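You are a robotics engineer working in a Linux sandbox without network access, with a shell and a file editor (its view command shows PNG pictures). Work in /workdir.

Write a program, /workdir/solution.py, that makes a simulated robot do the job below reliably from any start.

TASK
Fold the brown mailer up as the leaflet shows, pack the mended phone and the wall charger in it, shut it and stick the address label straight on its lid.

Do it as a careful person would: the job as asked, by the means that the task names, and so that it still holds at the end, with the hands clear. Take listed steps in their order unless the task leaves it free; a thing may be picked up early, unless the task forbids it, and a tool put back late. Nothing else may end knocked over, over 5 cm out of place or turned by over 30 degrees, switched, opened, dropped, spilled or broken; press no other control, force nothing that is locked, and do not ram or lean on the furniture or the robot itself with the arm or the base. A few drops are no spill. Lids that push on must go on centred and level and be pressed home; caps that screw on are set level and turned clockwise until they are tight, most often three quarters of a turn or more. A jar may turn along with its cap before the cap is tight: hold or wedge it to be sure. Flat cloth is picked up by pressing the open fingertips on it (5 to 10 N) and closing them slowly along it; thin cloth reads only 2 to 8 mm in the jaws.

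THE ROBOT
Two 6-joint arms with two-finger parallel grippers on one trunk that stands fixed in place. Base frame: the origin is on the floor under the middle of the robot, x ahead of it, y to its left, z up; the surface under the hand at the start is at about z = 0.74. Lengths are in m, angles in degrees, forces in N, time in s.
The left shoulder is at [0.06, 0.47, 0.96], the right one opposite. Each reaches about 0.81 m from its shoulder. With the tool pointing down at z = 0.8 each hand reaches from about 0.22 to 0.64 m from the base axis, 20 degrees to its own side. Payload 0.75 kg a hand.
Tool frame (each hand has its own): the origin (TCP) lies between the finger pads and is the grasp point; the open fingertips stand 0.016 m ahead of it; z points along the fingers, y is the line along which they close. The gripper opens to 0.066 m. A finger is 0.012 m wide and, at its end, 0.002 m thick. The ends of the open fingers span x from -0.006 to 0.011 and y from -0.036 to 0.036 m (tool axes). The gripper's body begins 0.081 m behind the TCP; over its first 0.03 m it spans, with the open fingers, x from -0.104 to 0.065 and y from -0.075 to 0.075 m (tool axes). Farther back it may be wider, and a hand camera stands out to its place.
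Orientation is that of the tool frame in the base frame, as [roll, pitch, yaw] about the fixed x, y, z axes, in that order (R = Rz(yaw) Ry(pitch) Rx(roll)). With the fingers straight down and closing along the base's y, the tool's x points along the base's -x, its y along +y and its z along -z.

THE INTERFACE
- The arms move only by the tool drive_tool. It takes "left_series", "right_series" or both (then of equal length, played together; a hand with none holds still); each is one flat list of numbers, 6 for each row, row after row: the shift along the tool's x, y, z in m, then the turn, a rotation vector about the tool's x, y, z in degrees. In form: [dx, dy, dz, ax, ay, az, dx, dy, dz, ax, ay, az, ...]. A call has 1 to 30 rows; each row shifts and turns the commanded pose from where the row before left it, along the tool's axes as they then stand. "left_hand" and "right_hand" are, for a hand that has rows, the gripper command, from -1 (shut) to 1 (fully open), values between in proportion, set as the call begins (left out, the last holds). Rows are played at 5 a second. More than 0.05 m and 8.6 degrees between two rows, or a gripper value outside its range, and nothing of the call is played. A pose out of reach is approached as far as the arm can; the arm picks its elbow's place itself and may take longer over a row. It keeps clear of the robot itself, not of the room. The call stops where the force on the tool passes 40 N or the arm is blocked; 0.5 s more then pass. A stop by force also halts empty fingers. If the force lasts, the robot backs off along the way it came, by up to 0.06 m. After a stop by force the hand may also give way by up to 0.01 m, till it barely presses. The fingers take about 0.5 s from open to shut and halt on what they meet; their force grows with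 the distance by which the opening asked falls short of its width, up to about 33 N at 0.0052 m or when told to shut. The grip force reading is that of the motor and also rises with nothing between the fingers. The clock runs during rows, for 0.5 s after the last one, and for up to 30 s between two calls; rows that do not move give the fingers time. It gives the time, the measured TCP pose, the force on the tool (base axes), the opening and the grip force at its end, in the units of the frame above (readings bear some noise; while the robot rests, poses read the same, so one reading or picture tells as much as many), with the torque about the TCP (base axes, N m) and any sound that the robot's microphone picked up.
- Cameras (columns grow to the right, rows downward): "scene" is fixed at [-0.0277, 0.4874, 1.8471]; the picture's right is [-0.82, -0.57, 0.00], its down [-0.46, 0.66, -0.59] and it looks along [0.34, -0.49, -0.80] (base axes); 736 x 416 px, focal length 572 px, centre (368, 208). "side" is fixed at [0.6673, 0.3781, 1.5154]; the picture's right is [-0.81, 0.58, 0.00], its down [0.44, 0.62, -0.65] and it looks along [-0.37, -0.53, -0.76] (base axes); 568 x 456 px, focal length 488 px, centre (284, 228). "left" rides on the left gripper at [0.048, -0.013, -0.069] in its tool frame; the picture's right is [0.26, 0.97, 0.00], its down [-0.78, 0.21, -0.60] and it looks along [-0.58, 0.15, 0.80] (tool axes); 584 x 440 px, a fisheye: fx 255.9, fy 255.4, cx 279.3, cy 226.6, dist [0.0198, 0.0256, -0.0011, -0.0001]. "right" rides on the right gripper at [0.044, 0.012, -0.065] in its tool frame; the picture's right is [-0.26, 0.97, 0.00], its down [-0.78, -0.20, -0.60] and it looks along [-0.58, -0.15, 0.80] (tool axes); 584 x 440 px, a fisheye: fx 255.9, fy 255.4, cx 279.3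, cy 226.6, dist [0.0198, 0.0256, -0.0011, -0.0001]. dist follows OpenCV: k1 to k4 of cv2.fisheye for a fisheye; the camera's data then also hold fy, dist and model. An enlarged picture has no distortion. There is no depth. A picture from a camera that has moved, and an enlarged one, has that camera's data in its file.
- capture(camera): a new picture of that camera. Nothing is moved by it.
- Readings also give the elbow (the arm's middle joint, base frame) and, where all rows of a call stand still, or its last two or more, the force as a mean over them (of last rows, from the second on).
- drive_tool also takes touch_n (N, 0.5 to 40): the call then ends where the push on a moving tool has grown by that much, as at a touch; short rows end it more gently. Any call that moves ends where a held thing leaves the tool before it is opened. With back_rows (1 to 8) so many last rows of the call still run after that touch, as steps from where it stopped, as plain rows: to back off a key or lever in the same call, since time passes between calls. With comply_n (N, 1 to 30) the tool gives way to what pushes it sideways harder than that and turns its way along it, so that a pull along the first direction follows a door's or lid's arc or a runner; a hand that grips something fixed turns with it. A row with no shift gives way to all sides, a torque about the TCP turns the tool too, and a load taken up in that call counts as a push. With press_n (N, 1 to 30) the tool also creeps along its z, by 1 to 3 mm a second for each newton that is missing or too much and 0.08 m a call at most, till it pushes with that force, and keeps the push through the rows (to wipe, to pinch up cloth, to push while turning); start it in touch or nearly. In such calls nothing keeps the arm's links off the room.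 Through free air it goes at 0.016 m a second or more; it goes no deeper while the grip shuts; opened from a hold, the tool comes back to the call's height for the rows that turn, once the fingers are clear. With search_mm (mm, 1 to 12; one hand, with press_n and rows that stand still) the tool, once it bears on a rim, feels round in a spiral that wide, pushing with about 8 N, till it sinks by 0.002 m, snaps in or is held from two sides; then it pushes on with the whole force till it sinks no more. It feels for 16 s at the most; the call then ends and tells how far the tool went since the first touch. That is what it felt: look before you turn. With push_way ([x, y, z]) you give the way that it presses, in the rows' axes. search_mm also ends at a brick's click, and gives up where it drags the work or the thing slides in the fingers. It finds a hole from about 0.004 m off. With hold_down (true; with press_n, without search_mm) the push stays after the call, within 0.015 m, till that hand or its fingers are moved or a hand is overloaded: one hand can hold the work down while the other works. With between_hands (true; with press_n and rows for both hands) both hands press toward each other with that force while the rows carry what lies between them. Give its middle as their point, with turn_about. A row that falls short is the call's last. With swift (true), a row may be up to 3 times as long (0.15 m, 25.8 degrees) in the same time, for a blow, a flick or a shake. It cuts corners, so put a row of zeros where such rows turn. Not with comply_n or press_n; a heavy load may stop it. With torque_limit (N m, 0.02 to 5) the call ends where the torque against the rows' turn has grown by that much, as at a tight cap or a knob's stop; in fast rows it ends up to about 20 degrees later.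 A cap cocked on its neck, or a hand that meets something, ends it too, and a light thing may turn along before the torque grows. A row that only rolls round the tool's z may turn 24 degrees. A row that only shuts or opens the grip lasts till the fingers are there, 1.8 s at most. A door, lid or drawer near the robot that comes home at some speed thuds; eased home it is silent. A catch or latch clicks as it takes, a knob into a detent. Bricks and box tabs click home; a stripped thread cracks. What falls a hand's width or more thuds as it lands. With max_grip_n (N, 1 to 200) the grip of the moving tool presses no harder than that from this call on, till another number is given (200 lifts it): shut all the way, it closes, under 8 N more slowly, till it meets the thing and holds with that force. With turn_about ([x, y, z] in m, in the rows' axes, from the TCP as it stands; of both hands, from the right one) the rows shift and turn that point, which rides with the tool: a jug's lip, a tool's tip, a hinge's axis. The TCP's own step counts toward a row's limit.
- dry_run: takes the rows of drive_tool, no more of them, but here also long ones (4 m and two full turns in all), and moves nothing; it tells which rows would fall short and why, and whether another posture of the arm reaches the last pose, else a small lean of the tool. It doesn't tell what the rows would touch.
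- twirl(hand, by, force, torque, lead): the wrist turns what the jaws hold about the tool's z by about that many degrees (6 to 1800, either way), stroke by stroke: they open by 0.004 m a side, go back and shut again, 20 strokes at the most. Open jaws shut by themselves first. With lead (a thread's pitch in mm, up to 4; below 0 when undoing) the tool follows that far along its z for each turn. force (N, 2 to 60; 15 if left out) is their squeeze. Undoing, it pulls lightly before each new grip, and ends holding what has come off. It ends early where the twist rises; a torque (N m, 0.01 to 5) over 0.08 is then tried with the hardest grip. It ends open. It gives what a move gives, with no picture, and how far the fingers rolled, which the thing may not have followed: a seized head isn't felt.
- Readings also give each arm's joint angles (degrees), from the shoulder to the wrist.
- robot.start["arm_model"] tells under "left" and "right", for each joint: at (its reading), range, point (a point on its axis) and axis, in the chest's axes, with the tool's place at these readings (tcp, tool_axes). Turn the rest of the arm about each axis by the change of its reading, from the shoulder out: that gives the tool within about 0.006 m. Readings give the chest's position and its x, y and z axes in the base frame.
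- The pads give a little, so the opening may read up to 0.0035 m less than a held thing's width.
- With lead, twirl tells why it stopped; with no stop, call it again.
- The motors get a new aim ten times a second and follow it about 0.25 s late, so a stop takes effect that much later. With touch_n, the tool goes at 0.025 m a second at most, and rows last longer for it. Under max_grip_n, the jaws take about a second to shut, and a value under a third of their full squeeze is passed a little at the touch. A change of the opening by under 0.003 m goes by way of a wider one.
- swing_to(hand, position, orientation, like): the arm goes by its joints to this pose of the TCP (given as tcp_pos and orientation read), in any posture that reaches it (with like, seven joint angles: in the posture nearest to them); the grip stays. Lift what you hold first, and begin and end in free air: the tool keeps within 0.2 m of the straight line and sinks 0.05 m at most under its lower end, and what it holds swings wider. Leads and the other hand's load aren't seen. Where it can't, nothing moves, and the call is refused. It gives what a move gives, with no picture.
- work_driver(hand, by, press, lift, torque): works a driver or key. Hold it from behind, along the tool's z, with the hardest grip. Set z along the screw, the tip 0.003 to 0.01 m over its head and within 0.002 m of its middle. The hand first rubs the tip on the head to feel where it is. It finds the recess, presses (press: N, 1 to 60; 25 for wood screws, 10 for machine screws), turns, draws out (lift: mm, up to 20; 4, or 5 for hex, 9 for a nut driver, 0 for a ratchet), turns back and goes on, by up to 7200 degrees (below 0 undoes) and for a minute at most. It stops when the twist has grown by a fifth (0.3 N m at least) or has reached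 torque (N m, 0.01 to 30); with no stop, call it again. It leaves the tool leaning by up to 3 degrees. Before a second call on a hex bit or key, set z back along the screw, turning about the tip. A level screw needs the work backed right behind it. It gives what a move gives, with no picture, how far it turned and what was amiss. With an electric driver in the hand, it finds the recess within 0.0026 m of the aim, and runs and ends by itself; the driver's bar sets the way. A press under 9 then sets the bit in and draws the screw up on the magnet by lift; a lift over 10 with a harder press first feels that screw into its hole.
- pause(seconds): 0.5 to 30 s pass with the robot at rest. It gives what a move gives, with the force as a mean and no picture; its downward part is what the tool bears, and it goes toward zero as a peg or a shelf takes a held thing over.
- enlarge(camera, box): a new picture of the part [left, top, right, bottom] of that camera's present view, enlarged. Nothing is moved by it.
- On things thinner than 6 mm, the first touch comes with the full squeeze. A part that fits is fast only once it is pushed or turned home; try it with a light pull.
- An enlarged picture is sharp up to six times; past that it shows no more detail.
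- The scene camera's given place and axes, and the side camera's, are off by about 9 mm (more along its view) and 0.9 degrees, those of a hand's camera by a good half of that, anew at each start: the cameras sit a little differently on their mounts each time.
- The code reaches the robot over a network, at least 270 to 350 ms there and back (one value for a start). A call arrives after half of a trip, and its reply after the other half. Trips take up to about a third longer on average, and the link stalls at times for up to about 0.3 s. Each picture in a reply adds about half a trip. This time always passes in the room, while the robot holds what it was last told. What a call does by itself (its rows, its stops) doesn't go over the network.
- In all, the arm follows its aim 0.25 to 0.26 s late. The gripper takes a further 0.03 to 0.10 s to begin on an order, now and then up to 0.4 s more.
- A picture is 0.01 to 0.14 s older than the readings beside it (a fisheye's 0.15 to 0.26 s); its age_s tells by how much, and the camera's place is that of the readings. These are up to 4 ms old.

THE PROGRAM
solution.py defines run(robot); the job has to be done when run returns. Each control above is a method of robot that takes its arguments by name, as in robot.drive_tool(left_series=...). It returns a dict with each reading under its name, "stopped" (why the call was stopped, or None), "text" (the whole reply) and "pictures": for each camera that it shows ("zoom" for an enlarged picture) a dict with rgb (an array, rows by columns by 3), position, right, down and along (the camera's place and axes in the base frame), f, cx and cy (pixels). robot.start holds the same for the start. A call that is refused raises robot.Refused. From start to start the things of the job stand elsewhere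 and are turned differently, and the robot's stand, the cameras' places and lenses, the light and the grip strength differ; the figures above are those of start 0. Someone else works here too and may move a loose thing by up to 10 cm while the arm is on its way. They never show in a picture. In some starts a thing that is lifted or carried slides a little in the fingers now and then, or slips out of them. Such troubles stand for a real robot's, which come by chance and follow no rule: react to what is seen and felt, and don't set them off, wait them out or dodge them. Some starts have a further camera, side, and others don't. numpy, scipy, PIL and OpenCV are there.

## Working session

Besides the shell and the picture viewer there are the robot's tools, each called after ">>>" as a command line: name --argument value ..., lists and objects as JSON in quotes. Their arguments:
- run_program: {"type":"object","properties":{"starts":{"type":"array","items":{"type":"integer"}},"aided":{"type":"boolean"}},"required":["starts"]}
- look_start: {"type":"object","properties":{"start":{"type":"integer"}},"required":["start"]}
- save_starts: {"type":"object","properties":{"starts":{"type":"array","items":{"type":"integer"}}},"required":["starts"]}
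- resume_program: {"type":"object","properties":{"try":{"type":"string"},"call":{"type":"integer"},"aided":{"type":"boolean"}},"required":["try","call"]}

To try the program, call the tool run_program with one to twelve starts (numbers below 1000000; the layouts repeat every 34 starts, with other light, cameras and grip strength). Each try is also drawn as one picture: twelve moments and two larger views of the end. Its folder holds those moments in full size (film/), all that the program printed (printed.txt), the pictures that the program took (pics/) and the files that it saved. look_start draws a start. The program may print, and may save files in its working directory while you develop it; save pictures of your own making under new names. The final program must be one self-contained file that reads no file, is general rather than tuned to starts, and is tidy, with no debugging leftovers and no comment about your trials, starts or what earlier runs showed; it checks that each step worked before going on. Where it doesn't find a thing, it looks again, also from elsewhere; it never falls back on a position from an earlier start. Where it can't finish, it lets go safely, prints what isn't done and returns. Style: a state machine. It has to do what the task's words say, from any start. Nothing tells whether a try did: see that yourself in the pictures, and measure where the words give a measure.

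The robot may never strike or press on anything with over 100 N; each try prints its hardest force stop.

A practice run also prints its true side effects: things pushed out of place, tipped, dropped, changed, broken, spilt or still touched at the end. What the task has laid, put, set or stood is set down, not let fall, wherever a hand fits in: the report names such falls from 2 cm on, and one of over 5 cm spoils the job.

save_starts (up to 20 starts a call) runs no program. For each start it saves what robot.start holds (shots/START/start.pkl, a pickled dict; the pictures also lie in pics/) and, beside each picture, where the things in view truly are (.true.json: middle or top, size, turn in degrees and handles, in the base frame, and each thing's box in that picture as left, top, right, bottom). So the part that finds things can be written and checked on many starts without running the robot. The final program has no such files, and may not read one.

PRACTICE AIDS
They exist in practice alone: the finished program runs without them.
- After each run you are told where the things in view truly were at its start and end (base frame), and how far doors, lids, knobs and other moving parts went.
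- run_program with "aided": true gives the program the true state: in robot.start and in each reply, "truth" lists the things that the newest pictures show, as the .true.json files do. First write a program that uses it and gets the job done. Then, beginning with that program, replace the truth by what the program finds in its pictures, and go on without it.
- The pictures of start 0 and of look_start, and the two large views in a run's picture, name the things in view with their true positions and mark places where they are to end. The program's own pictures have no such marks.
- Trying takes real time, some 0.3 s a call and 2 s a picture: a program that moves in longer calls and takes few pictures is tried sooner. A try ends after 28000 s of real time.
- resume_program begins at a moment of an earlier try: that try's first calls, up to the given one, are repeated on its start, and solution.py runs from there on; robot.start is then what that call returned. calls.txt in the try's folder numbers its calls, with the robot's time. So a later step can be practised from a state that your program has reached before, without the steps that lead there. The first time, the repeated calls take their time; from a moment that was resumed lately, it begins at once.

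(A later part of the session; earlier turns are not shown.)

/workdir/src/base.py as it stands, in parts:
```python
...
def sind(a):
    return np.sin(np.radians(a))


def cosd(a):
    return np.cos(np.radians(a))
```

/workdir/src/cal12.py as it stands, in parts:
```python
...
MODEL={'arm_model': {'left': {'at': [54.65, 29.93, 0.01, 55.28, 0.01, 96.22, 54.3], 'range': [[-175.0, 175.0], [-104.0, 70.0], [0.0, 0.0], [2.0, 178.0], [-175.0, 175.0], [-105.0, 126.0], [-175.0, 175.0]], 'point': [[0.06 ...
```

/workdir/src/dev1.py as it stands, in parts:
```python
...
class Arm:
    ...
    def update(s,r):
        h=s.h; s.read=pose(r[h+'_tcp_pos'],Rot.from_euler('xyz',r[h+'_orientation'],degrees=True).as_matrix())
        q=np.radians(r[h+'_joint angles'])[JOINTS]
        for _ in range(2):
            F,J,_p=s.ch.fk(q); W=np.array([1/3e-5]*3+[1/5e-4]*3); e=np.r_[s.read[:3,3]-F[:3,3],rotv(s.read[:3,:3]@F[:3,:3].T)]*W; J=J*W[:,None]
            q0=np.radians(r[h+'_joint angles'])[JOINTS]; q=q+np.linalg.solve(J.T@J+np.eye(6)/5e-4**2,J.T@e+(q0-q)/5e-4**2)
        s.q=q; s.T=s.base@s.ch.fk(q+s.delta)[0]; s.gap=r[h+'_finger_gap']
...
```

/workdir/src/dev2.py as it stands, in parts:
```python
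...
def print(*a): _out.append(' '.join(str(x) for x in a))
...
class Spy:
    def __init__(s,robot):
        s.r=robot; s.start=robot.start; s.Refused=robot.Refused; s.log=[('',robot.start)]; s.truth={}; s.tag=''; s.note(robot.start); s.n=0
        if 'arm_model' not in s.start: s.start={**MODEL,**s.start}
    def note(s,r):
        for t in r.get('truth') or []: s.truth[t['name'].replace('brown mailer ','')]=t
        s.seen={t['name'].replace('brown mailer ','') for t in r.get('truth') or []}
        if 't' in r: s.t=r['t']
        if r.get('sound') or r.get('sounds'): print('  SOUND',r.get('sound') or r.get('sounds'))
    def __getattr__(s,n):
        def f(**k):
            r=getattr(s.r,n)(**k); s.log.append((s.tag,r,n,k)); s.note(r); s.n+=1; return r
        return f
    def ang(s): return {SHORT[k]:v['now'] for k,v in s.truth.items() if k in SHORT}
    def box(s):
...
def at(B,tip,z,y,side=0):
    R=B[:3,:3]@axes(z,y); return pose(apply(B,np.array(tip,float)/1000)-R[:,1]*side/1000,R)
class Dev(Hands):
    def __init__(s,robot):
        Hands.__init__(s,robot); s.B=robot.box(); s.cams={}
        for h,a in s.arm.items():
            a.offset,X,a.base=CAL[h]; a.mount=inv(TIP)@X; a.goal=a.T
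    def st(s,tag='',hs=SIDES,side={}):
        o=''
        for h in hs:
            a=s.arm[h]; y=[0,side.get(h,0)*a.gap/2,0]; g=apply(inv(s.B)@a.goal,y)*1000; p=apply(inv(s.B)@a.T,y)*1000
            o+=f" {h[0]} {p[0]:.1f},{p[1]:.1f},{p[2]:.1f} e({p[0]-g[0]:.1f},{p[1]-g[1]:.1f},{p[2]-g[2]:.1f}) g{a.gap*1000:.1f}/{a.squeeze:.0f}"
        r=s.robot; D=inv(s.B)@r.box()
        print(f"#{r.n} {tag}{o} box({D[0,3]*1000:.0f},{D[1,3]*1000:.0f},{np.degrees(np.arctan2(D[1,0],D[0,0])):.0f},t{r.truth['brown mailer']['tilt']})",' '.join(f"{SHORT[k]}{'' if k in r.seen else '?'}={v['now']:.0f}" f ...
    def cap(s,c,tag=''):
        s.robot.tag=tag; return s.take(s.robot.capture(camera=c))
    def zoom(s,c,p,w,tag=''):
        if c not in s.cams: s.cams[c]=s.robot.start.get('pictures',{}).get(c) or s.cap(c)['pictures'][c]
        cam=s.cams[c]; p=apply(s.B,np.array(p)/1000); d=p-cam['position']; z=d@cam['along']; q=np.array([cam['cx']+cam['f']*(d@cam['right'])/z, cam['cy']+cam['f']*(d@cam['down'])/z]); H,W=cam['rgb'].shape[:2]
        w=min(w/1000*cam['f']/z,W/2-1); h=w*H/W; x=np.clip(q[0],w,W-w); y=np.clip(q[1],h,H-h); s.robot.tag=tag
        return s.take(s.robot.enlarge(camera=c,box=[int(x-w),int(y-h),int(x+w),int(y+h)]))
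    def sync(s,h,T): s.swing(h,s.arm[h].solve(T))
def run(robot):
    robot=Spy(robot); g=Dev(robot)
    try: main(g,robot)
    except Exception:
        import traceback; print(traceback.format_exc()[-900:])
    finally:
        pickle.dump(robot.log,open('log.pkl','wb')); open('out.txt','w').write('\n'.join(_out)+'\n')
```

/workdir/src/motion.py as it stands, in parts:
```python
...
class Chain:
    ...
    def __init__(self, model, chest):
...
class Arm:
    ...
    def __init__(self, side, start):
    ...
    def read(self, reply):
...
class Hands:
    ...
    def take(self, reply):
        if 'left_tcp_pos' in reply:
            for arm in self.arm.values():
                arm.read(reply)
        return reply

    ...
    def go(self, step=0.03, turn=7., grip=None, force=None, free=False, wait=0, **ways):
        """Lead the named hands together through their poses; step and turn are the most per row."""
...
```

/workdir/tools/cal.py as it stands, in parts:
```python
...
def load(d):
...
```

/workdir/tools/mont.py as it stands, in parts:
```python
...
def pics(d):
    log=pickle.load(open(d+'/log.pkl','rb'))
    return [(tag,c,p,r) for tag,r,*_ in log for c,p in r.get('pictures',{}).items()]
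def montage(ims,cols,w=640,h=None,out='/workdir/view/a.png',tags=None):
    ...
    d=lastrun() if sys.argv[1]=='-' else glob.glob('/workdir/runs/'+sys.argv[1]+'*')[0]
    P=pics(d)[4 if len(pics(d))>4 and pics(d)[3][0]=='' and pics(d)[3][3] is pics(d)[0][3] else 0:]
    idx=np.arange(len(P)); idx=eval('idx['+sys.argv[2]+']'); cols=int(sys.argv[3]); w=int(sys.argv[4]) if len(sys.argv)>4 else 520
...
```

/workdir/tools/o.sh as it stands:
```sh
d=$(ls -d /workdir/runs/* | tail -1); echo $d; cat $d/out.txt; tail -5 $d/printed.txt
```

>>> run_program --starts '[12]' --aided true

```text
start 12: the program ran to its end; ended at 57 s after 38 calls; force stops 0; side effects: rp mailer is still touched; picture: runs/010_start12/film.png
truly, at the start (base frame, m): brown mailer middle [0.332, -0.066, 0.741], turned -85.0 degrees; mended phone middle [0.288, -0.341, 0.748], turned -37.0 degrees; brown mailer inside top [0.336, -0.066, 0.743], turned -85.0 degrees; wall charger middle [0.555, -0.262, 0.749], turned -54.0 degrees; address label middle [0.515, 0.187, 0.815], turned -56.0 degrees; brown mailer left outer wall middle [0.321, 0.051, 0.741], turned to -0.0 degrees (shut 90.0, open 0.0); brown mailer left wall top middle [0.318, 0.084, 0.741], turned to -0.0 degrees (shut 90.0, open 0.0); brown mailer left back ear middle [0.401, 0.048, 0.741], turned to 0.0 degrees (shut 90.0, open 0.0); brown mailer left inner wall middle [0.315, 0.116, 0.741], turned to -0.0 degrees (shut 90.0, open 0.0); brown mailer left front ear middle [0.243, 0.034, 0.741], turned to -0.0 degrees (shut 90.0, open 0.0); brown mailer left lid wing middle [0.483, 0.046, 0.741], turned to 0.0 degrees (shut 90.0, open 0.0); brown mailer back wall middle [0.412, -0.059, 0.741], turned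 to -0.0 degrees (shut 90.0, open 0.0); brown mailer front wall middle [0.251, -0.073, 0.741], turned to 0.0 degrees (shut 90.0, open 0.0); brown mailer right inner wall middle [0.348, -0.248, 0.741], turned to -0.0 degrees (shut 90.0, open 0.0); brown mailer right wall top middle [0.345, -0.217, 0.741], turned to -0.0 degrees (shut 90.0, open 0.0); brown mailer right outer wall middle [0.342, -0.184, 0.741], turned to -0.0 degrees (shut 90.0, open 0.0)
truly, at the end (base frame, m): brown mailer middle [0.332, -0.064, 0.741], turned -85.0 degrees; mended phone middle [0.288, -0.341, 0.748], turned -37.0 degrees; brown mailer inside top [0.336, -0.064, 0.743], turned -85.0 degrees; wall charger middle [0.555, -0.262, 0.749], turned -54.0 degrees; address label middle [0.515, 0.187, 0.815], turned -56.0 degrees; brown mailer left outer wall middle [0.321, 0.053, 0.742], turned to 0.4 degrees (shut 90.0, open 0.0); brown mailer front wall middle [0.252, -0.072, 0.742], turned to 0.2 degrees (shut 90.0, open 0.0); brown mailer back wall middle [0.413, -0.057, 0.742], turned to 0.0 degrees (shut 90.0, open 0.0); brown mailer left front ear middle [0.243, 0.035, 0.742], turned to 0.0 degrees (shut 90.0, open 0.0); brown mailer left back ear middle [0.401, 0.05, 0.742], turned to 0.0 degrees (shut 90.0, open 0.0); brown mailer left wall top middle [0.318, 0.086, 0.742], turned to 0.0 degrees (shut 90.0, open 0.0); brown mailer left inner wall middle [0.315, 0.118, 0.742], turned to -0.0 degrees (shut 90.0, open 0.0); brown mailer right inner wall middle [0.349, -0.246, 0.742], turned to -0.8 degrees (shut 90.0, open 0.0); brown mailer right outer wall middle [0.343, -0.182, 0.742], turned to 0.8 degrees (shut 90.0, open 0.0); brown mailer right wall top middle [0.346, -0.214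, 0.742], turned to -0.8 degrees (shut 90.0, open 0.0); brown mailer lid middle [0.492, -0.049, 0.742], turned to -0.0 degrees (shut 90.0, open 0.0)
truly, parts that move: brown mailer left outer wall turns from 90 (shut) to 0 (open) degrees: -0 at the start, -0 to 0.4 on the way, 0.4 at the end; brown mailer left wall top turns from 90 (shut) to 0 (open) degrees: -0 at the start, -0 to -0 on the way, 0 at the end; brown mailer left back ear turns from 90 (shut) to 0 (open) degrees: 0 at the start, 0 to 0 on the way, 0 at the end; brown mailer left inner wall turns from 90 (shut) to 0 (open) degrees: -0 at the start, -0 to -0 on the way, -0 at the end; brown mailer left front ear turns from 90 (shut) to 0 (open) degrees: -0 at the start, -0 to -0 on the way, 0 at the end; brown mailer left lid wing turns from 90 (shut) to 0 (open) degrees: 0 at the start, 0 to 0 on the way, 0 at the end; brown mailer back wall turns from 90 (shut) to 0 (open) degrees: -0 at the start, -0 to 0.1 on the way, 0 at the end; brown mailer front wall turns from 90 (shut) to 0 (open) degrees: 0 at the start, 0 to 0.3 on the way, 0.2 at the end
```

```bash
cd /workdir; sh tools/o.sh; python3 tools/mont.py - : 3 520
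```

```text
/workdir/runs/010_start12
#3 free l -90.2,76.4,75.9 e(-1.1,0.3,-5.6) g0.3/26 r 246.1,23.5,99.9 e(0.2,-1.5,-4.0) g66.0/0 box(-0,0,-0,t0) 
#4 free l -97.4,41.6,71.6 e(-0.1,-2.4,-0.6) g0.3/26 r 231.3,45.0,98.2 e(1.1,1.9,1.8) g66.0/0 box(-0,0,-0,t0) 
#5 free l -107.4,36.7,80.3 e(-1.6,0.4,-0.4) g0.3/26 r 202.5,15.5,91.0 e(0.3,-0.8,0.1) g66.0/0 box(-0,0,-0,t0) 
#6 free l -108.5,37.5,145.5 e(-0.9,-1.3,-2.9) g0.3/26 r 248.9,57.5,115.5 e(1.9,-0.5,2.2) g66.0/0 box(-0,0,-0,t0) 
#7 free l -117.6,78.1,111.6 e(-0.4,0.5,0.3) g0.3/25 r 177.4,47.7,131.8 e(-1.8,-2.2,-0.3) g66.0/0 box(-0,0,-0,t0) 
#8 free l -57.1,0.9,111.4 e(-0.5,-2.2,-0.9) g0.3/25 r 205.8,4.8,122.4 e(-1.0,-0.2,1.0) g66.0/0 box(0,0,-0,t0) 
[[ 0.03  0.54  0.4  -0.06  0.27 -0.07]
 [ 0.    0.1   0.   -0.02  0.04  0.  ]
 [ 0.15  0.65  0.56  0.17  0.21  0.41]]
[[ 0.01  0.73  0.42 -0.16  0.17  0.06]
 [ 0.    0.03  0.03  0.03  0.    0.  ]
 [ 0.32  0.56  0.49  0.17 -0.02  0.48]]
#10 near l -41.3,1.5,20.5 e(-1.3,1.5,0.5) g0.3/25 r 212.8,21.9,18.2 e(-2.2,-0.1,3.2) g66.0/0 box(0,0,-0,t0) 
#11 low l -39.1,0.5,9.4 e(0.9,0.5,1.4) g0.3/26 r 212.9,23.0,6.4 e(-2.1,1.0,0.4) g66.0/0 box(0,0,-0,t0) 
#12 fix l -40.1,-1.3,6.3 e(-0.1,-1.3,-1.7) g0.3/26 r 215.7,22.8,6.3 e(0.7,0.8,0.3) g66.0/0 box(0,0,-0,t0) 
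#13 fix l -40.8,-0.8,6.4 e(-0.8,-0.8,-1.6) g0.3/25 r 216.1,19.5,4.4 e(1.1,-2.5,-1.6) g66.0/0 box(0,0,-0,t0) 
#14 fix l -39.8,-0.2,7.3 e(0.2,-0.2,-0.7) g0.3/26 r 214.1,23.7,6.9 e(-0.9,1.7,0.9) g66.0/0 box(0,0,-0,t0) 
#15 down l -38.5,0.2,4.4 e(1.5,0.2,2.4) g0.3/26 r 213.3,25.5,0.0 e(-1.7,3.5,2.0) g66.0/0 box(1,0,0,t0) 
#16 press l -38.7,0.1,3.8 e(1.3,0.1,1.8) g0.3/26 r 213.4,25.4,-0.2 e(-1.6,3.4,1.8) g66.0/0 box(0,0,0,t0) 
#17 close l -38.8,0.1,3.8 e(1.2,0.1,1.8) g0.3/26 r 210.3,25.2,-0.7 e(-0.8,3.2,0.7) g58.1/1 box(0,0,0,t0) 
#18 close l -38.8,0.1,3.6 e(1.2,0.1,1.6) g0.3/25 r 209.8,25.2,-1.0 e(1.4,3.2,0.1) g52.6/1 box(-0,0,0,t0) 
#19 close l -39.2,0.1,3.6 e(0.8,0.1,1.6) g0.3/26 r 209.1,25.6,-0.8 e(3.6,3.6,-0.1) g46.9/1 box(-1,0,0,t0) 
#20 close l -39.9,0.4,3.7 e(0.1,0.4,1.7) g0.3/26 r 208.0,26.4,-0.7 e(5.6,4.4,-0.5) g40.5/2 box(-2,1,0,t0) 
#22 arc r 208.2,25.8,1.8 e(6.1,3.8,-0.2) g40.1/1 box(-2,1,0,t0) outerR=1
#23 arc r 208.1,25.6,4.2 e(6.9,3.6,-0.8) g40.1/1 box(-2,1,0,t0) outerR=2
#24 arc r 207.6,25.4,8.4 e(7.4,3.4,-1.6) g40.0/2 box(-2,1,0,t0) innerR=1 topR=2 outerR=3
#26 arc r 206.5,25.5,16.2 e(9.4,3.5,-1.7) g40.1/2 box(-2,1,0,t0) innerR=4 topR=5 outerR=4
#27 arc r 203.6,25.4,26.2 e(11.3,3.4,-1.7) g40.4/2 box(-2,1,0,t0) innerR=9 topR=10 outerR=4
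#28 arc r 181.8,22.2,38.8 e(-0.1,0.2,-1.3) g39.5/0 box(-2,1,0,t0) innerR=-1 topR=-1 outerR=1
#29 arc r 167.5,22.0,50.8 e(0.6,-0.0,-1.2) g39.5/0 box(-2,1,0,t0) innerR=-1 topR=-1 outerR=1
#31 arc r 147.9,22.3,58.3 e(1.0,0.3,-1.7) g39.5/0 box(-2,1,0,t0) innerR=-1 topR=-1 outerR=1
#32 arc r 122.3,21.2,64.2 e(0.4,-0.8,-0.8) g39.5/0 box(-2,1,0,t0) innerR=-1 topR=-1 outerR=1
#33 arc r 97.5,21.4,63.2 e(0.6,-0.6,-1.9) g39.5/0 box(-2,1,0,t0) innerR=-1 topR=-1 outerR=1
#35 off r 238.9,22.9,130.1 e(-0.9,0.9,0.1) g39.5/0 box(-2,1,0,t0) innerR=-1 topR=-1 outerR=1
#37 wait r 239.6,21.8,130.6 e(-0.2,-0.2,0.5) g39.5/0 box(-2,1,0,t0) innerR=-1 topR=-1 outerR=1
#38 wait r 239.9,21.5,130.7 e(0.2,-0.5,0.6) g39.5/0 box(-2,1,0,t0) innerR=-1 topR=-1 outerR=1
10
```

View /workdir/view/a.png

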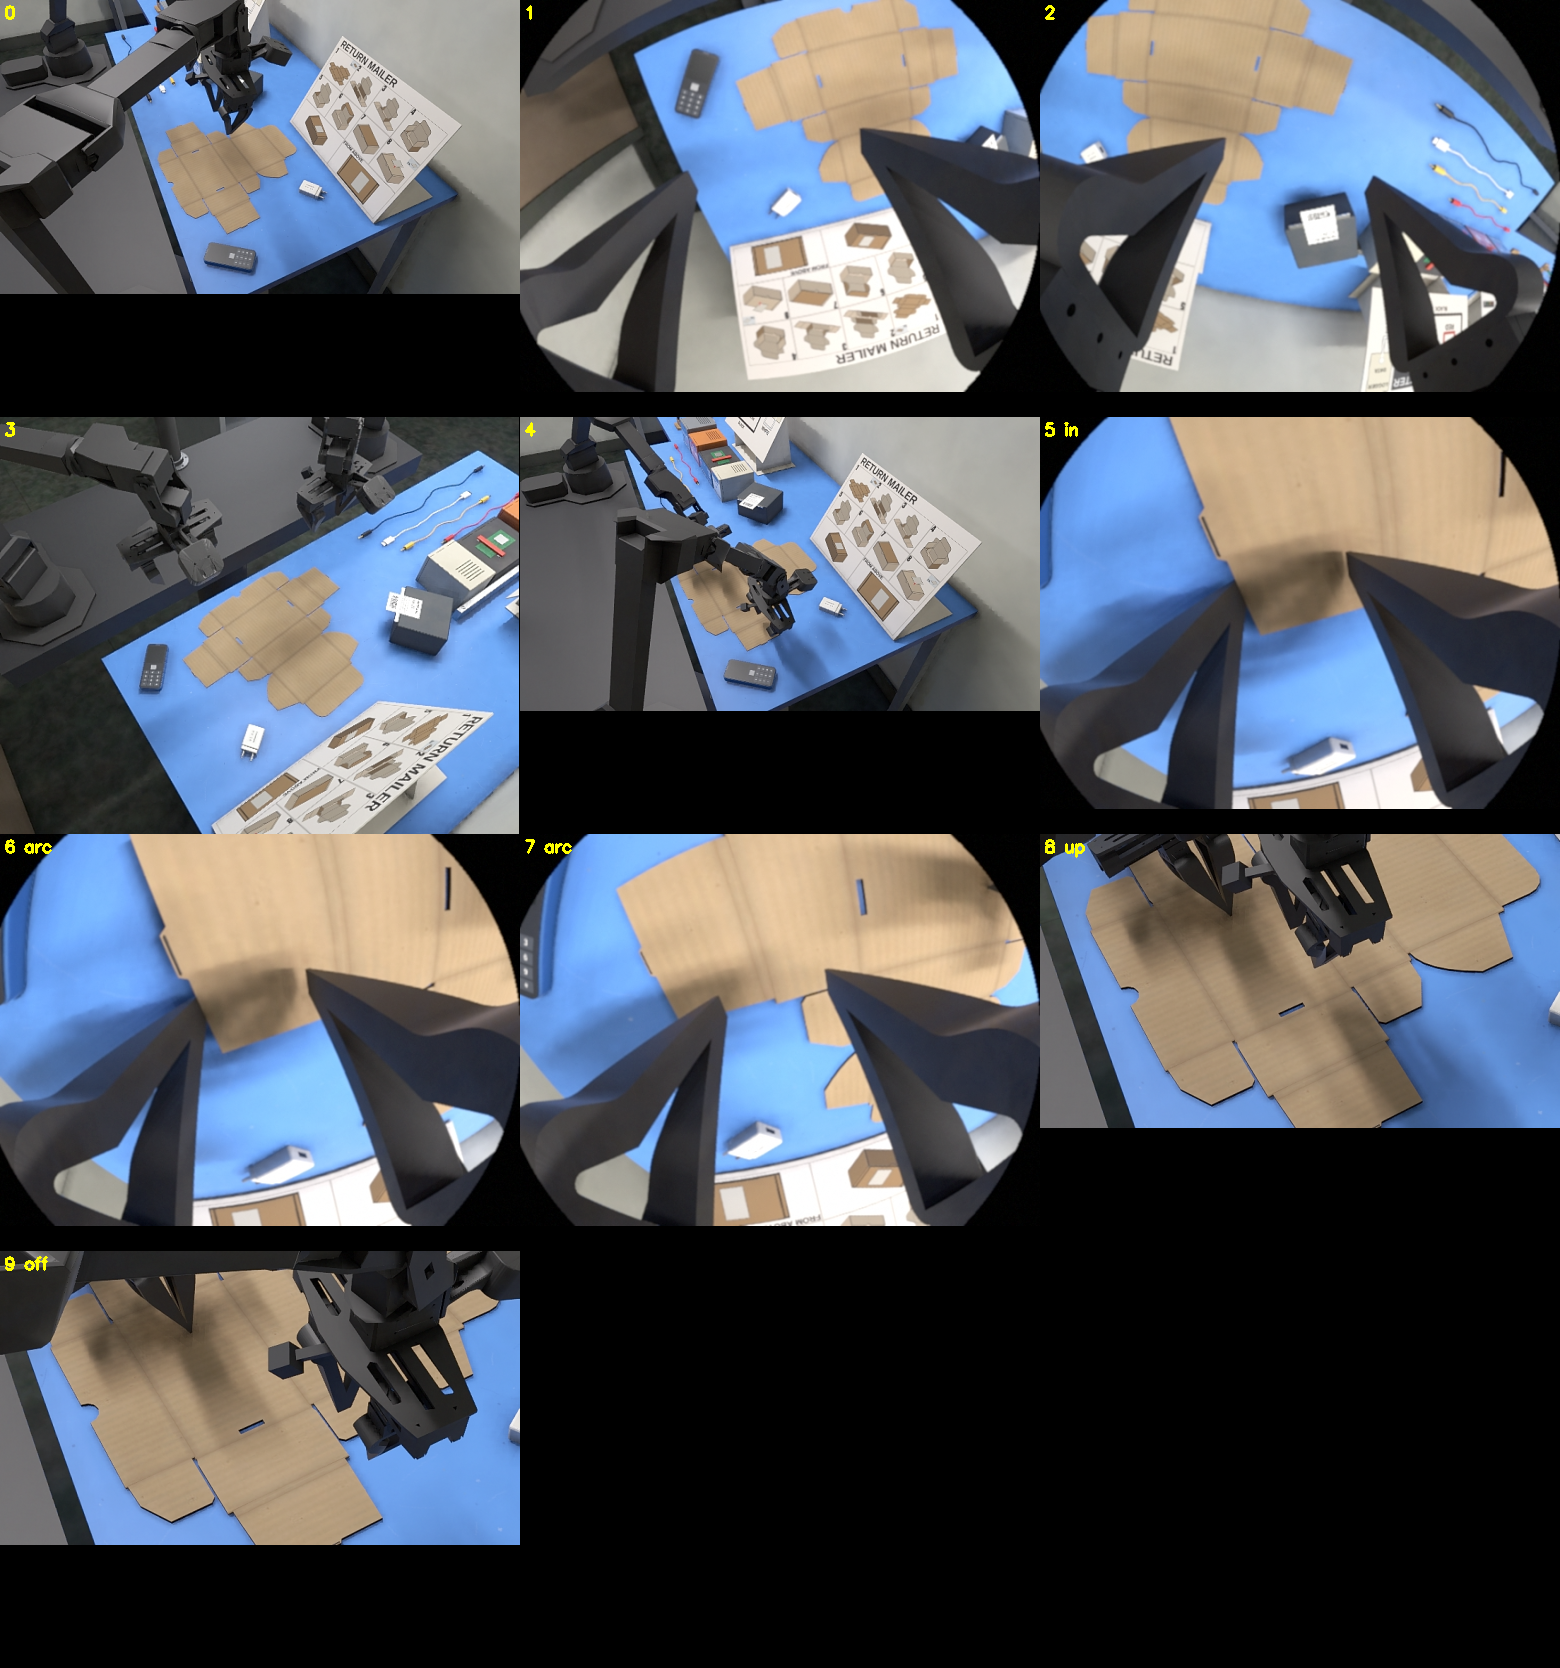

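```bash
cd /workdir; python3 - <<'E'
import re
s=open('tools/mont.py').read()
s=s.replace("for tag,r,*_ in log for c","for tag,r,*_ in log[0 if len(sys.argv)>6 else 1:] for c").replace("P=pics(d)[4 if len(pics(d))>4 and pics(d)[3][0]=='' and pics(d)[3][3] is pics(d)[0][3] else 0:]","P=pics(d)")
open('tools/mont.py','w').write(s)
s=open('src/dev2.py').read()
s=s.replace("""            r=getattr(s.r,n)(**k); s.log.append((s.tag,r,n,k)); s.note(r); s.n+=1; return r""","""            if s.g is not None: s.snaps[s.n]=s.snap()
            r=getattr(s.r,n)(**k); s.log.append((s.tag,r,n,k)); s.note(r); s.n+=1; return r""")
s=s.replace("s.note(robot.start); s.n=0","s.note(robot.start); s.n=0; s.snaps={}; s.g=None")
s=s.replace("    def ang(s)","""    def snap(s): return pickle.dumps(({h:{k:v for k,v in a.__dict__.items() if k!='chain'} for h,a in s.g.arm.items()},s.g.B,s.truth,{c:{**v,'rgb':np.zeros(v['rgb'].shape[:2]+(0,))} for c,v in s.g.cams.items()}))
    def ang(s)""")
s=s.replace("            if s.g is not None: s.snaps[s.n]=s.snap()\n","")
s=s.replace("        r=s.robot; D=","        r=s.robot; r.snaps[r.n]=r.snap(); D=")
s=s.replace("Hands.__init__(s,robot); s.B=robot.box(); s.cams={}","""Hands.__init__(s,robot); s.cams={c:v for c,v in robot.start.get('pictures',{}).items() if c in ('scene','side')}; robot.g=s
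        if RESUME:
            arms,s.B,robot.truth,s.cams=pickle.loads(RESUME[1]); robot.n=RESUME[0]; robot.note(robot.start)
            for h,a in s.arm.items(): a.__dict__.update(arms[h])
            return
        s.B=robot.box()""")
s=s.replace("s.start={**MODEL,**s.start}","s.start={**s.start,**MODEL,**{k:v for k,v in RESUME[2].items() if k not in s.start}}")
s=s.replace("pickle.dump(robot.log,open('log.pkl','wb'));","pickle.dump(robot.log,open('log.pkl','wb')); pickle.dump(robot.snaps,open('snaps.pkl','wb'));")
open('src/dev2.py','w').write(s)
E
cat > mk.sh <<'E'
cd /workdir
python3 - "$2" "$3" <<'P' > /tmp/resume.py
import sys,glob,pickle
if sys.argv[1]:
    d=glob.glob('runs/'+sys.argv[1]+'*')[0]; n=int(sys.argv[2]); log=pickle.load(open(d+'/log.pkl','rb'))
    print('RESUME=',(n,pickle.load(open(d+'/snaps.pkl','rb'))[n],{k:v for k,v in log[0][1].items() if k.startswith(('left_','right_'))}))
else: print('RESUME=None')
P
cat src/base.py src/motion.py src/vis0.py src/cal12.py /tmp/resume.py src/dev2.py exp/$1.py > solution.py; python3 -m py_compile solution.py
E
cat > exp/e7.py <<'E'
def main(g,robot):
    B=g.B; rng=np.random.default_rng(1)
    L=lambda p: at(B,p,[.5,.2,-1],[0,1,0])
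    Rr=lambda p,gap,t: at(B,p,[-sind(t),0,-cosd(t)],[-1,0,0],-gap/2)
    g.sync('left',L([-90,30,150])); g.sync('right',Rr([235,22,150],66,8))
    for k in range(4):
        g.go(left=L(np.array([-90,40,110])+rng.uniform(-40,40,3)),right=Rr(np.array([210,40,110])+rng.uniform(-40,40,3),66,rng.uniform(0,40)),free=True,grip={'left':0})
    S={'right':-1}; R=['right']
    g.go(left=L([-40,0,20]),right=Rr([215,22,15],66,8),free=True); g.cap('scene')
    g.go(left=L([-40,0,8]),right=Rr([215,22,6],66,8),step=.005)
    g.go(left=L([-40,0,2]),right=Rr([215,22,-2],66,8),step=.003)
    g.go(force={'left':[0,0,-12]},wait=1); g.st('press',side=S)
    g.go(grip={'right':.040},wait=2); g.st('close',R,side=S)
    g.go(right=Rr([201,22,8],40,8),step=.004); g.st('lift',R,side=S)
    for t in (20,32,45):
        g.go(right=Rr([201,22,8],40,t),turn=4); g.st('tilt',R,side=S)
    g.cap('right','tilted')
    for u,z in ((195,10),(188,12),(180,15),(170,22),(155,32),(135,42),(115,48),(95,50),(80,50)):
        g.go(right=Rr([u,22,z],40,45),step=.005); g.st('arc',R,side=S)
        if z in (15,42): g.cap('right','arc')
    g.zoom('side',[100,0,50],200,'up')
    g.go(right=Rr([240,22,130],40,45)); g.st('off',['right'],S); g.zoom('side',[100,0,50],200,'off')
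    g.take(robot.pause(seconds=4)); g.st('wait',['right'],S)
    if robot.ang()['outerR']+robot.ang()['innerR']>8: return
    # option 2: low wedge from the start
    t=48; g.go(right=Rr([216,22,15],66,t),grip={'right':.066},free=True); g.go(right=Rr([213,22,5],66,t),step=.004); g.go(right=Rr([211,22,0],66,t),step=.003); g.st('down',R,S)
    for u,z in ((205,0),(200,0),(195,1),(192,4),(188,8),(180,14),(170,22),(155,32)):
        g.go(right=Rr([u,22,z],66,t),step=.004); g.st('arc',R,side=S)
E
sh mk.sh e7
```

```text
(no output)
```

>>> run_program --starts '[12]' --aided true

```text
start 12: the program ran to its end; ended at 46 s after 32 calls; force stops 0; side effects: rp mailer is still touched; picture: runs/011_start12/film.png
truly, at the start (base frame, m): brown mailer middle [0.332, -0.066, 0.741], turned -85.0 degrees; mended phone middle [0.288, -0.341, 0.748], turned -37.0 degrees; brown mailer inside top [0.336, -0.066, 0.743], turned -85.0 degrees; wall charger middle [0.555, -0.262, 0.749], turned -54.0 degrees; address label middle [0.515, 0.187, 0.815], turned -56.0 degrees; brown mailer left outer wall middle [0.321, 0.051, 0.741], turned to -0.0 degrees (shut 90.0, open 0.0); brown mailer left wall top middle [0.318, 0.084, 0.741], turned to -0.0 degrees (shut 90.0, open 0.0); brown mailer left back ear middle [0.401, 0.048, 0.741], turned to 0.0 degrees (shut 90.0, open 0.0); brown mailer left inner wall middle [0.315, 0.116, 0.741], turned to -0.0 degrees (shut 90.0, open 0.0); brown mailer left front ear middle [0.243, 0.034, 0.741], turned to -0.0 degrees (shut 90.0, open 0.0); brown mailer left lid wing middle [0.483, 0.046, 0.741], turned to 0.0 degrees (shut 90.0, open 0.0); brown mailer back wall middle [0.412, -0.059, 0.741], turned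 to -0.0 degrees (shut 90.0, open 0.0); brown mailer front wall middle [0.251, -0.073, 0.741], turned to 0.0 degrees (shut 90.0, open 0.0); brown mailer right inner wall middle [0.348, -0.248, 0.741], turned to -0.0 degrees (shut 90.0, open 0.0); brown mailer right wall top middle [0.345, -0.217, 0.741], turned to -0.0 degrees (shut 90.0, open 0.0); brown mailer right outer wall middle [0.342, -0.184, 0.741], turned to -0.0 degrees (shut 90.0, open 0.0)
truly, at the end (base frame, m): brown mailer middle [0.339, -0.061, 0.741], turned -80.0 degrees; mended phone middle [0.288, -0.341, 0.748], turned -37.0 degrees; brown mailer inside top [0.343, -0.06, 0.743], turned -80.0 degrees; wall charger middle [0.555, -0.262, 0.749], turned -54.0 degrees; address label middle [0.515, 0.187, 0.815], turned -56.0 degrees; brown mailer left outer wall middle [0.318, 0.055, 0.742], turned to 0.0 degrees (shut 90.0, open 0.0); brown mailer front wall middle [0.26, -0.075, 0.742], turned to 0.2 degrees (shut 90.0, open 0.0); brown mailer back wall middle [0.419, -0.046, 0.742], turned to 0.1 degrees (shut 90.0, open 0.0); brown mailer left front ear middle [0.241, 0.031, 0.742], turned to 0.1 degrees (shut 90.0, open 0.0); brown mailer left back ear middle [0.398, 0.059, 0.742], turned to 0.1 degrees (shut 90.0, open 0.0); brown mailer left wall top middle [0.312, 0.088, 0.742], turned to -0.0 degrees (shut 90.0, open 0.0); brown mailer left inner wall middle [0.306, 0.119, 0.742], turned to -0.0 degrees (shut 90.0, open 0.0); brown mailer right inner wall middle [0.369, -0.227, 0.766], turned to 59.4 degrees (shut 90.0, open 0.0); brown mailer right outer wall middle [0.36, -0.177, 0.742], turned to 0.2 degrees (shut 90.0, open 0.0); brown mailer lid middle [0.497, -0.032, 0.742],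 turned to -0.1 degrees (shut 90.0, open 0.0); brown mailer right front ear middle [0.28, -0.181, 0.742], turned to 0.0 degrees (shut 90.0, open 0.0)
truly, parts that move: brown mailer left outer wall turns from 90 (shut) to 0 (open) degrees: -0 at the start, -0 to 0.2 on the way, 0 at the end; brown mailer left wall top turns from 90 (shut) to 0 (open) degrees: -0 at the start, -0 to -0 on the way, -0 at the end; brown mailer left back ear turns from 90 (shut) to 0 (open) degrees: 0 at the start, 0 to 0.1 on the way, 0.1 at the end; brown mailer left inner wall turns from 90 (shut) to 0 (open) degrees: -0 at the start, -0 to -0 on the way, -0 at the end; brown mailer left front ear turns from 90 (shut) to 0 (open) degrees: -0 at the start, -0 to 0.1 on the way, 0.1 at the end; brown mailer left lid wing turns from 90 (shut) to 0 (open) degrees: 0 at the start, 0 to 0 on the way, 0 at the end; brown mailer back wall turns from 90 (shut) to 0 (open) degrees: -0 at the start, -0 to 0.1 on the way, 0.1 at the end; brown mailer front wall turns from 90 (shut) to 0 (open) degrees: 0 at the start, 0 to 0.2 on the way, 0.2 at the end
```

```bash
cd /workdir; sh tools/o.sh; python3 tools/mont.py - 1: 3 450
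```

```text
/workdir/runs/011_start12
#11 press l -37.3,1.8,3.7 e(2.7,1.8,1.7) g0.1/26 r 213.8,18.7,-1.1 e(-1.2,-3.3,0.9) g66.0/0 box(1,0,0,t0) 
#12 close r 209.4,20.1,-1.1 e(6.9,-1.9,-0.8) g40.7/3 box(-0,1,1,t0) 
#13 lift r 209.2,20.2,4.2 e(7.9,-1.8,-3.7) g40.7/2 box(-0,1,1,t0) outerR=2
#14 tilt r 208.3,23.3,5.4 e(7.0,1.3,-2.5) g40.6/2 box(-1,1,1,t0) innerR=1 topR=1 outerR=2
#15 tilt r 208.1,24.7,7.0 e(6.9,2.7,-0.9) g40.6/2 box(-1,2,1,t0) innerR=1 topR=2 outerR=2
#16 tilt r 207.9,25.5,6.1 e(6.8,3.5,-1.8) g40.4/2 box(-1,2,1,t0) innerR=1 topR=2 outerR=2
#18 arc r 207.2,28.4,7.7 e(11.9,6.4,-2.0) g40.7/2 box(-2,3,2,t0) innerR=2 topR=2 outerR=2
#19 arc r 205.9,32.1,9.4 e(17.5,10.1,-2.1) g41.2/4 box(-2,4,3,t0) innerR=5 topR=5
#20 arc r 203.8,36.4,13.1 e(23.5,14.4,-1.5) g41.1/4 box(-3,5,4,t0) innerR=7 topR=6
#22 arc r 200.0,40.4,21.6 e(29.5,18.4,0.1) g41.5/5 box(-4,6,5,t0) innerR=12 topR=10
#23 arc r 183.5,44.1,41.8 e(28.4,22.1,9.9) g40.2/1 box(-5,8,6,t0) innerR=48 topR=1
#24 arc r 137.5,29.2,46.7 e(2.4,7.2,4.8) g40.2/0 box(-5,8,6,t0) innerR=92 topR=10 outerR=2
#26 arc r 117.2,27.1,50.1 e(2.1,5.1,2.2) g40.2/1 box(-5,8,6,t0) innerR=108 topR=10 outerR=12
#27 arc r 93.7,22.8,50.0 e(-1.4,0.8,0.0) g40.2/0 box(-5,8,6,t0) innerR=65
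#28 arc r 78.9,22.9,50.1 e(-1.1,0.9,0.1) g40.2/0 box(-5,8,6,t0) innerR=60
#30 off r 240.6,24.0,129.7 e(0.5,2.0,-0.2) g40.2/0 box(-5,8,6,t0) innerR=60
#32 wait r 241.1,24.4,131.0 e(1.0,2.4,1.0) g40.2/0 box(-5,8,5,t0) innerR=59
6
```

```bash
cd /workdir; cat > exp/e8.py <<'E'
def main(g,robot):
    g.cap('scene'); g.B=B=robot.box(); R=['right']
    Rr=lambda p,t=40: at(B,p,[-sind(t),0,-cosd(t)],[-1,0,0])
    def arc(a,r=42,t=40): return Rr([154+r*cosd(a)+3*sind(a),0,1.3+r*sind(a)-3*cosd(a)],t)
    g.go(right=[Rr([235,0,70]),Rr([205,0,30])],grip={'right':0},free=True); g.st('start',R)
    a0=50
    for a,hold in ((90,0),(110,0),(110,8),(130,0),(150,0),(172,0),(172,8)):
        g.go(right=[arc(x) for x in np.linspace(a0,a,6)],step=.012); g.st('to %d'%a,R)
        if hold: g.take(robot.pause(seconds=hold)); g.st('held',R)
        a0=max(40,a-70); g.go(right=[arc(x) for x in np.linspace(a,a0,6)],step=.015); g.st('  rest',R)
    for i in range(3): g.take(robot.pause(seconds=10)); g.st('wait',R)
    g.zoom('side',[100,0,50],200,'off')
E
sh mk.sh e8 011 32
```

```text
(no output)
```

>>> resume_program --try "runs/011_start12" --call 32 --aided true

```text
start 12: the program ran to its end; ended at 130 s after 22 calls; force stops 0; side effects: rp mailer is still touched; rp mailer right inner is still touched; picture: runs/012_start12/film.png
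truly, at the start (base frame, m): brown mailer middle [0.332, -0.066, 0.741], turned -85.0 degrees; mended phone middle [0.288, -0.341, 0.748], turned -37.0 degrees; brown mailer inside top [0.336, -0.066, 0.743], turned -85.0 degrees; wall charger middle [0.555, -0.262, 0.749], turned -54.0 degrees; address label middle [0.515, 0.187, 0.815], turned -56.0 degrees; brown mailer left outer wall middle [0.321, 0.051, 0.741], turned to -0.0 degrees (shut 90.0, open 0.0); brown mailer left wall top middle [0.318, 0.084, 0.741], turned to -0.0 degrees (shut 90.0, open 0.0); brown mailer left back ear middle [0.401, 0.048, 0.741], turned to 0.0 degrees (shut 90.0, open 0.0); brown mailer left inner wall middle [0.315, 0.116, 0.741], turned to -0.0 degrees (shut 90.0, open 0.0); brown mailer left front ear middle [0.243, 0.034, 0.741], turned to -0.0 degrees (shut 90.0, open 0.0); brown mailer left lid wing middle [0.483, 0.046, 0.741], turned to 0.0 degrees (shut 90.0, open 0.0); brown mailer back wall middle [0.412, -0.059, 0.741], turned to -0.0 degrees (shut 90.0, open 0.0); brown mailer front wall middle [0.251, -0.073, 0.741], turned to 0.0 degrees (shut 90.0, open 0.0); brown mailer right inner wall middle [0.348, -0.248, 0.741], turned to -0.0 degrees (shut 90.0, open 0.0); brown mailer right wall top middle [0.345, -0.217, 0.741], turned to -0.0 degrees (shut 90.0, open 0.0); brown mailer right outer wall middle [0.342, -0.184, 0.741], turned to -0.0 degrees (shut 90.0, open 0.0)
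truly, at the end (base frame, m): brown mailer middle [0.338, -0.061, 0.741], turned -80.0 degrees; mended phone middle [0.288, -0.341, 0.748], turned -37.0 degrees; brown mailer inside top [0.342, -0.061, 0.743], turned -80.0 degrees; wall charger middle [0.555, -0.262, 0.749], turned -54.0 degrees; address label middle [0.515, 0.187, 0.815], turned -56.0 degrees; brown mailer right inner wall middle [0.366, -0.209, 0.771], turned to 92.8 degrees (shut 90.0, open 0.0); brown mailer right wall top middle [0.366, -0.21, 0.742], turned to 4.9 degrees (shut 90.0, open 0.0); brown mailer right outer wall middle [0.36, -0.178, 0.742], turned to 0.0 degrees (shut 90.0, open 0.0); brown mailer left outer wall middle [0.317, 0.055, 0.742], turned to 0.1 degrees (shut 90.0, open 0.0); brown mailer front wall middle [0.259, -0.076, 0.742], turned to 0.2 degrees (shut 90.0, open 0.0); brown mailer back wall middle [0.418, -0.047, 0.742], turned to 0.1 degrees (shut 90.0, open 0.0); brown mailer left front ear middle [0.241, 0.03, 0.742], turned to 0.0 degrees (shut 90.0, open 0.0); brown mailer left back ear middle [0.397, 0.059, 0.742], turned to 0.0 degrees (shut 90.0, open 0.0); brown mailer right back ear middle [0.436, -0.153, 0.742], turned to 0.0 degrees (shut 90.0, open 0.0); brown mailer right front ear middle [0.28, -0.181, 0.742], turned to 0.0 degrees (shut 90.0, open 0.0); brown mailer left wall top middle [0.311, 0.087, 0.742], turned to -0.0 degrees (shut 90.0, open 0.0)
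truly, parts that move: brown mailer left outer wall turns from 90 (shut) to 0 (open) degrees: -0 at the start, -0 to 0.4 on the way, 0.1 at the end; brown mailer left wall top turns from 90 (shut) to 0 (open) degrees: -0 at the start, -0 to -0 on the way, -0 at the end; brown mailer left back ear turns from 90 (shut) to 0 (open) degrees: 0 at the start, 0 to 0 on the way, 0 at the end; brown mailer left inner wall turns from 90 (shut) to 0 (open) degrees: -0 at the start, -0 to -0 on the way, 0 at the end; brown mailer left front ear turns from 90 (shut) to 0 (open) degrees: -0 at the start, -0 to -0 on the way, 0 at the end; brown mailer left lid wing turns from 90 (shut) to 0 (open) degrees: 0 at the start, 0 to 0 on the way, 0 at the end; brown mailer back wall turns from 90 (shut) to 0 (open) degrees: -0 at the start, -0 to 0.1 on the way, 0.1 at the end; brown mailer front wall turns from 90 (shut) to 0 (open) degrees: 0 at the start, 0 to 0.2 on the way, 0.2 at the end
```

```bash
cd /workdir; sh tools/o.sh
```

```text
/workdir/runs/012_start12
#34 start r 202.5,3.3,31.5 e(-2.5,3.3,1.5) g0.1/26 box(0,-0,0,t0) innerR=59
#35 to 90 r 157.5,3.1,43.9 e(0.5,3.1,0.6) g0.1/26 box(0,-0,0,t0) innerR=81 topR=4 outerR=3
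#36   rest r 188.0,0.7,25.7 e(-0.1,0.7,-0.3) g0.1/25 box(0,-0,0,t0) innerR=59 topR=1 outerR=1
#37 to 110 r 143.5,3.1,42.4 e(1.0,3.1,0.6) g0.1/26 box(0,-0,0,t0) innerR=98 topR=6 outerR=4
#38   rest r 188.0,2.3,26.7 e(-0.1,2.3,0.7) g0.1/26 box(1,-0,0,t0) innerR=59 topR=1 outerR=1
#39 to 110 r 143.3,3.7,42.5 e(0.9,3.7,0.7) g0.1/25 box(1,-0,0,t0) innerR=98 topR=6 outerR=5
#40 held r 142.5,4.5,42.6 e(0.0,4.5,0.8) g0.1/25 box(1,-0,0,t0) innerR=100 topR=6 outerR=5
#41   rest r 188.5,1.6,24.8 e(0.3,1.6,-1.2) g0.1/26 box(1,-0,-0,t0) innerR=59 topR=1 outerR=1
#42 to 130 r 131.1,3.1,35.9 e(1.8,3.1,0.5) g0.1/26 box(1,-0,-0,t0) innerR=117 topR=8 outerR=4
#43   rest r 178.0,0.9,34.6 e(0.4,0.9,-1.6) g0.1/26 box(1,-0,-0,t0) innerR=62 topR=1 outerR=1
#44 to 150 r 121.1,3.8,25.3 e(2.0,3.8,0.4) g0.1/26 box(1,-0,-0,t0) innerR=138 topR=9 outerR=3
#45   rest r 165.3,0.2,40.0 e(1.1,0.2,-2.1) g0.1/26 box(1,-0,-0,t0) innerR=76 topR=2
#46 to 172 r 114.2,4.0,11.6 e(1.4,4.0,1.5) g0.1/26 box(1,-0,-0,t0) innerR=155 topR=14
#47   rest r 150.2,0.8,41.0 e(2.0,0.8,-2.0) g0.1/26 box(1,-0,-0,t0) innerR=96 topR=2
#48 to 172 r 113.8,2.7,11.8 e(1.0,2.7,1.7) g0.1/26 box(1,-0,-0,t0) innerR=155 topR=14
#49 held r 112.8,3.3,11.0 e(-0.0,3.3,0.9) g0.1/26 box(1,-0,-0,t0) innerR=154 topR=16
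#50   rest r 150.2,-0.6,40.9 e(2.0,-0.6,-2.1) g0.1/26 box(1,-0,-0,t0) innerR=94 topR=5
#51 wait r 151.0,-1.2,41.3 e(2.8,-1.2,-1.7) g0.1/25 box(1,-0,-0,t0) innerR=93 topR=5
#52 wait r 151.1,-1.1,42.2 e(2.9,-1.1,-0.8) g0.1/26 box(1,-0,0,t0) innerR=93 topR=5
#53 wait r 151.1,-1.0,42.7 e(2.9,-1.0,-0.3) g0.1/26 box(1,-0,0,t0) innerR=93 topR=5
```

```bash
cd /workdir; cat > exp/e9.py <<'E'
def main(g,robot):
    B=g.B; R=['right']
    Rr=lambda p,t=40: at(B,p,[-sind(t),0,-cosd(t)],[-1,0,0])
    def arc(a,r=42,t=40): return Rr([154+r*cosd(a)+3*sind(a),0,1.3+r*sind(a)-3*cosd(a)],t)
    g.go(right=Rr([215,0,40]),step=.015); g.st('rest',R)
    for i in range(2): g.take(robot.pause(seconds=15)); g.st('wait',R)
    for k,(end,F) in enumerate(((Rr([118,0,6],30),0),(Rr([135,0,5],20),10),(Rr([135,0,5],20),10))):
        g.go(right=[arc(x) for x in np.linspace(50,165,6)]+[end],step=.015); g.go(force={'right':[0,0,-F]},wait=2); g.st('flat',R)
        if k==2: g.take(robot.pause(seconds=25)); g.st('held',R)
        g.go(force={'right':[0,0,0]})
        g.go(right=[arc(x) for x in np.linspace(165,90,4)]+[Rr([215,0,40])],step=.015); g.st('  rest',R)
        g.take(robot.pause(seconds=10)); g.st('wait',R)
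    g.zoom('side',[100,0,50],200,'off')
E
sh mk.sh e9 012 53
```

```text
(no output)
```

>>> resume_program --try "runs/012_start12" --call 53 --aided true

```text
start 12: the program ran to its end; ended at 250 s after 20 calls; force stops 0; side effects: rp mailer is still touched; picture: runs/013_start12/film.png
truly, at the start (base frame, m): brown mailer middle [0.332, -0.066, 0.741], turned -85.0 degrees; mended phone middle [0.288, -0.341, 0.748], turned -37.0 degrees; brown mailer inside top [0.336, -0.066, 0.743], turned -85.0 degrees; wall charger middle [0.555, -0.262, 0.749], turned -54.0 degrees; address label middle [0.515, 0.187, 0.815], turned -56.0 degrees; brown mailer left outer wall middle [0.321, 0.051, 0.741], turned to -0.0 degrees (shut 90.0, open 0.0); brown mailer left wall top middle [0.318, 0.084, 0.741], turned to -0.0 degrees (shut 90.0, open 0.0); brown mailer left back ear middle [0.401, 0.048, 0.741], turned to 0.0 degrees (shut 90.0, open 0.0); brown mailer left inner wall middle [0.315, 0.116, 0.741], turned to -0.0 degrees (shut 90.0, open 0.0); brown mailer left front ear middle [0.243, 0.034, 0.741], turned to -0.0 degrees (shut 90.0, open 0.0); brown mailer left lid wing middle [0.483, 0.046, 0.741], turned to 0.0 degrees (shut 90.0, open 0.0); brown mailer back wall middle [0.412, -0.059, 0.741], turned to -0.0 degrees (shut 90.0, open 0.0); brown mailer front wall middle [0.251, -0.073, 0.741], turned to 0.0 degrees (shut 90.0, open 0.0); brown mailer right inner wall middle [0.348, -0.248, 0.741], turned to -0.0 degrees (shut 90.0, open 0.0); brown mailer right wall top middle [0.345, -0.217, 0.741], turned to -0.0 degrees (shut 90.0, open 0.0); brown mailer right outer wall middle [0.342, -0.184, 0.741], turned to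 -0.0 degrees (shut 90.0, open 0.0)
truly, at the end (base frame, m): brown mailer middle [0.338, -0.062, 0.741], turned -80.0 degrees; mended phone middle [0.288, -0.341, 0.748], turned -37.0 degrees; brown mailer inside top [0.342, -0.062, 0.743], turned -80.0 degrees; wall charger middle [0.555, -0.262, 0.749], turned -54.0 degrees; address label middle [0.515, 0.187, 0.815], turned -56.0 degrees; brown mailer right inner wall middle [0.366, -0.21, 0.771], turned to 92.7 degrees (shut 90.0, open 0.0); brown mailer left outer wall middle [0.317, 0.054, 0.742], turned to 0.1 degrees (shut 90.0, open 0.0); brown mailer right wall top middle [0.366, -0.211, 0.742], turned to 5.8 degrees (shut 90.0, open 0.0); brown mailer front wall middle [0.259, -0.077, 0.742], turned to 0.2 degrees (shut 90.0, open 0.0); brown mailer back wall middle [0.418, -0.048, 0.742], turned to 0.1 degrees (shut 90.0, open 0.0); brown mailer left front ear middle [0.241, 0.029, 0.742], turned to 0.0 degrees (shut 90.0, open 0.0); brown mailer left back ear middle [0.397, 0.058, 0.742], turned to 0.0 degrees (shut 90.0, open 0.0); brown mailer left wall top middle [0.311, 0.086, 0.742], turned to -0.0 degrees (shut 90.0, open 0.0); brown mailer right outer wall middle [0.36, -0.178, 0.742], turned to 0.0 degrees (shut 90.0, open 0.0); brown mailer left inner wall middle [0.305, 0.117, 0.742], turned to -0.0 degrees (shut 90.0, open 0.0); brown mailer right back ear middle [0.436, -0.153, 0.742], turned to -0.0 degrees (shut 90.0, open 0.0)
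truly, parts that move: brown mailer left outer wall turns from 90 (shut) to 0 (open) degrees: -0 at the start, -0 to 0.1 on the way, 0.1 at the end; brown mailer left wall top turns from 90 (shut) to 0 (open) degrees: -0 at the start, -0 to -0 on the way, -0 at the end; brown mailer left back ear turns from 90 (shut) to 0 (open) degrees: 0 at the start, 0 to 0 on the way, 0 at the end; brown mailer left inner wall turns from 90 (shut) to 0 (open) degrees: -0 at the start, -0 to -0 on the way, -0 at the end; brown mailer left front ear turns from 90 (shut) to 0 (open) degrees: -0 at the start, -0 to -0 on the way, 0 at the end; brown mailer left lid wing turns from 90 (shut) to 0 (open) degrees: 0 at the start, 0 to 0 on the way, 0 at the end; brown mailer back wall turns from 90 (shut) to 0 (open) degrees: -0 at the start, -0 to 0.1 on the way, 0.1 at the end; brown mailer front wall turns from 90 (shut) to 0 (open) degrees: 0 at the start, 0 to 0.2 on the way, 0.2 at the end
```

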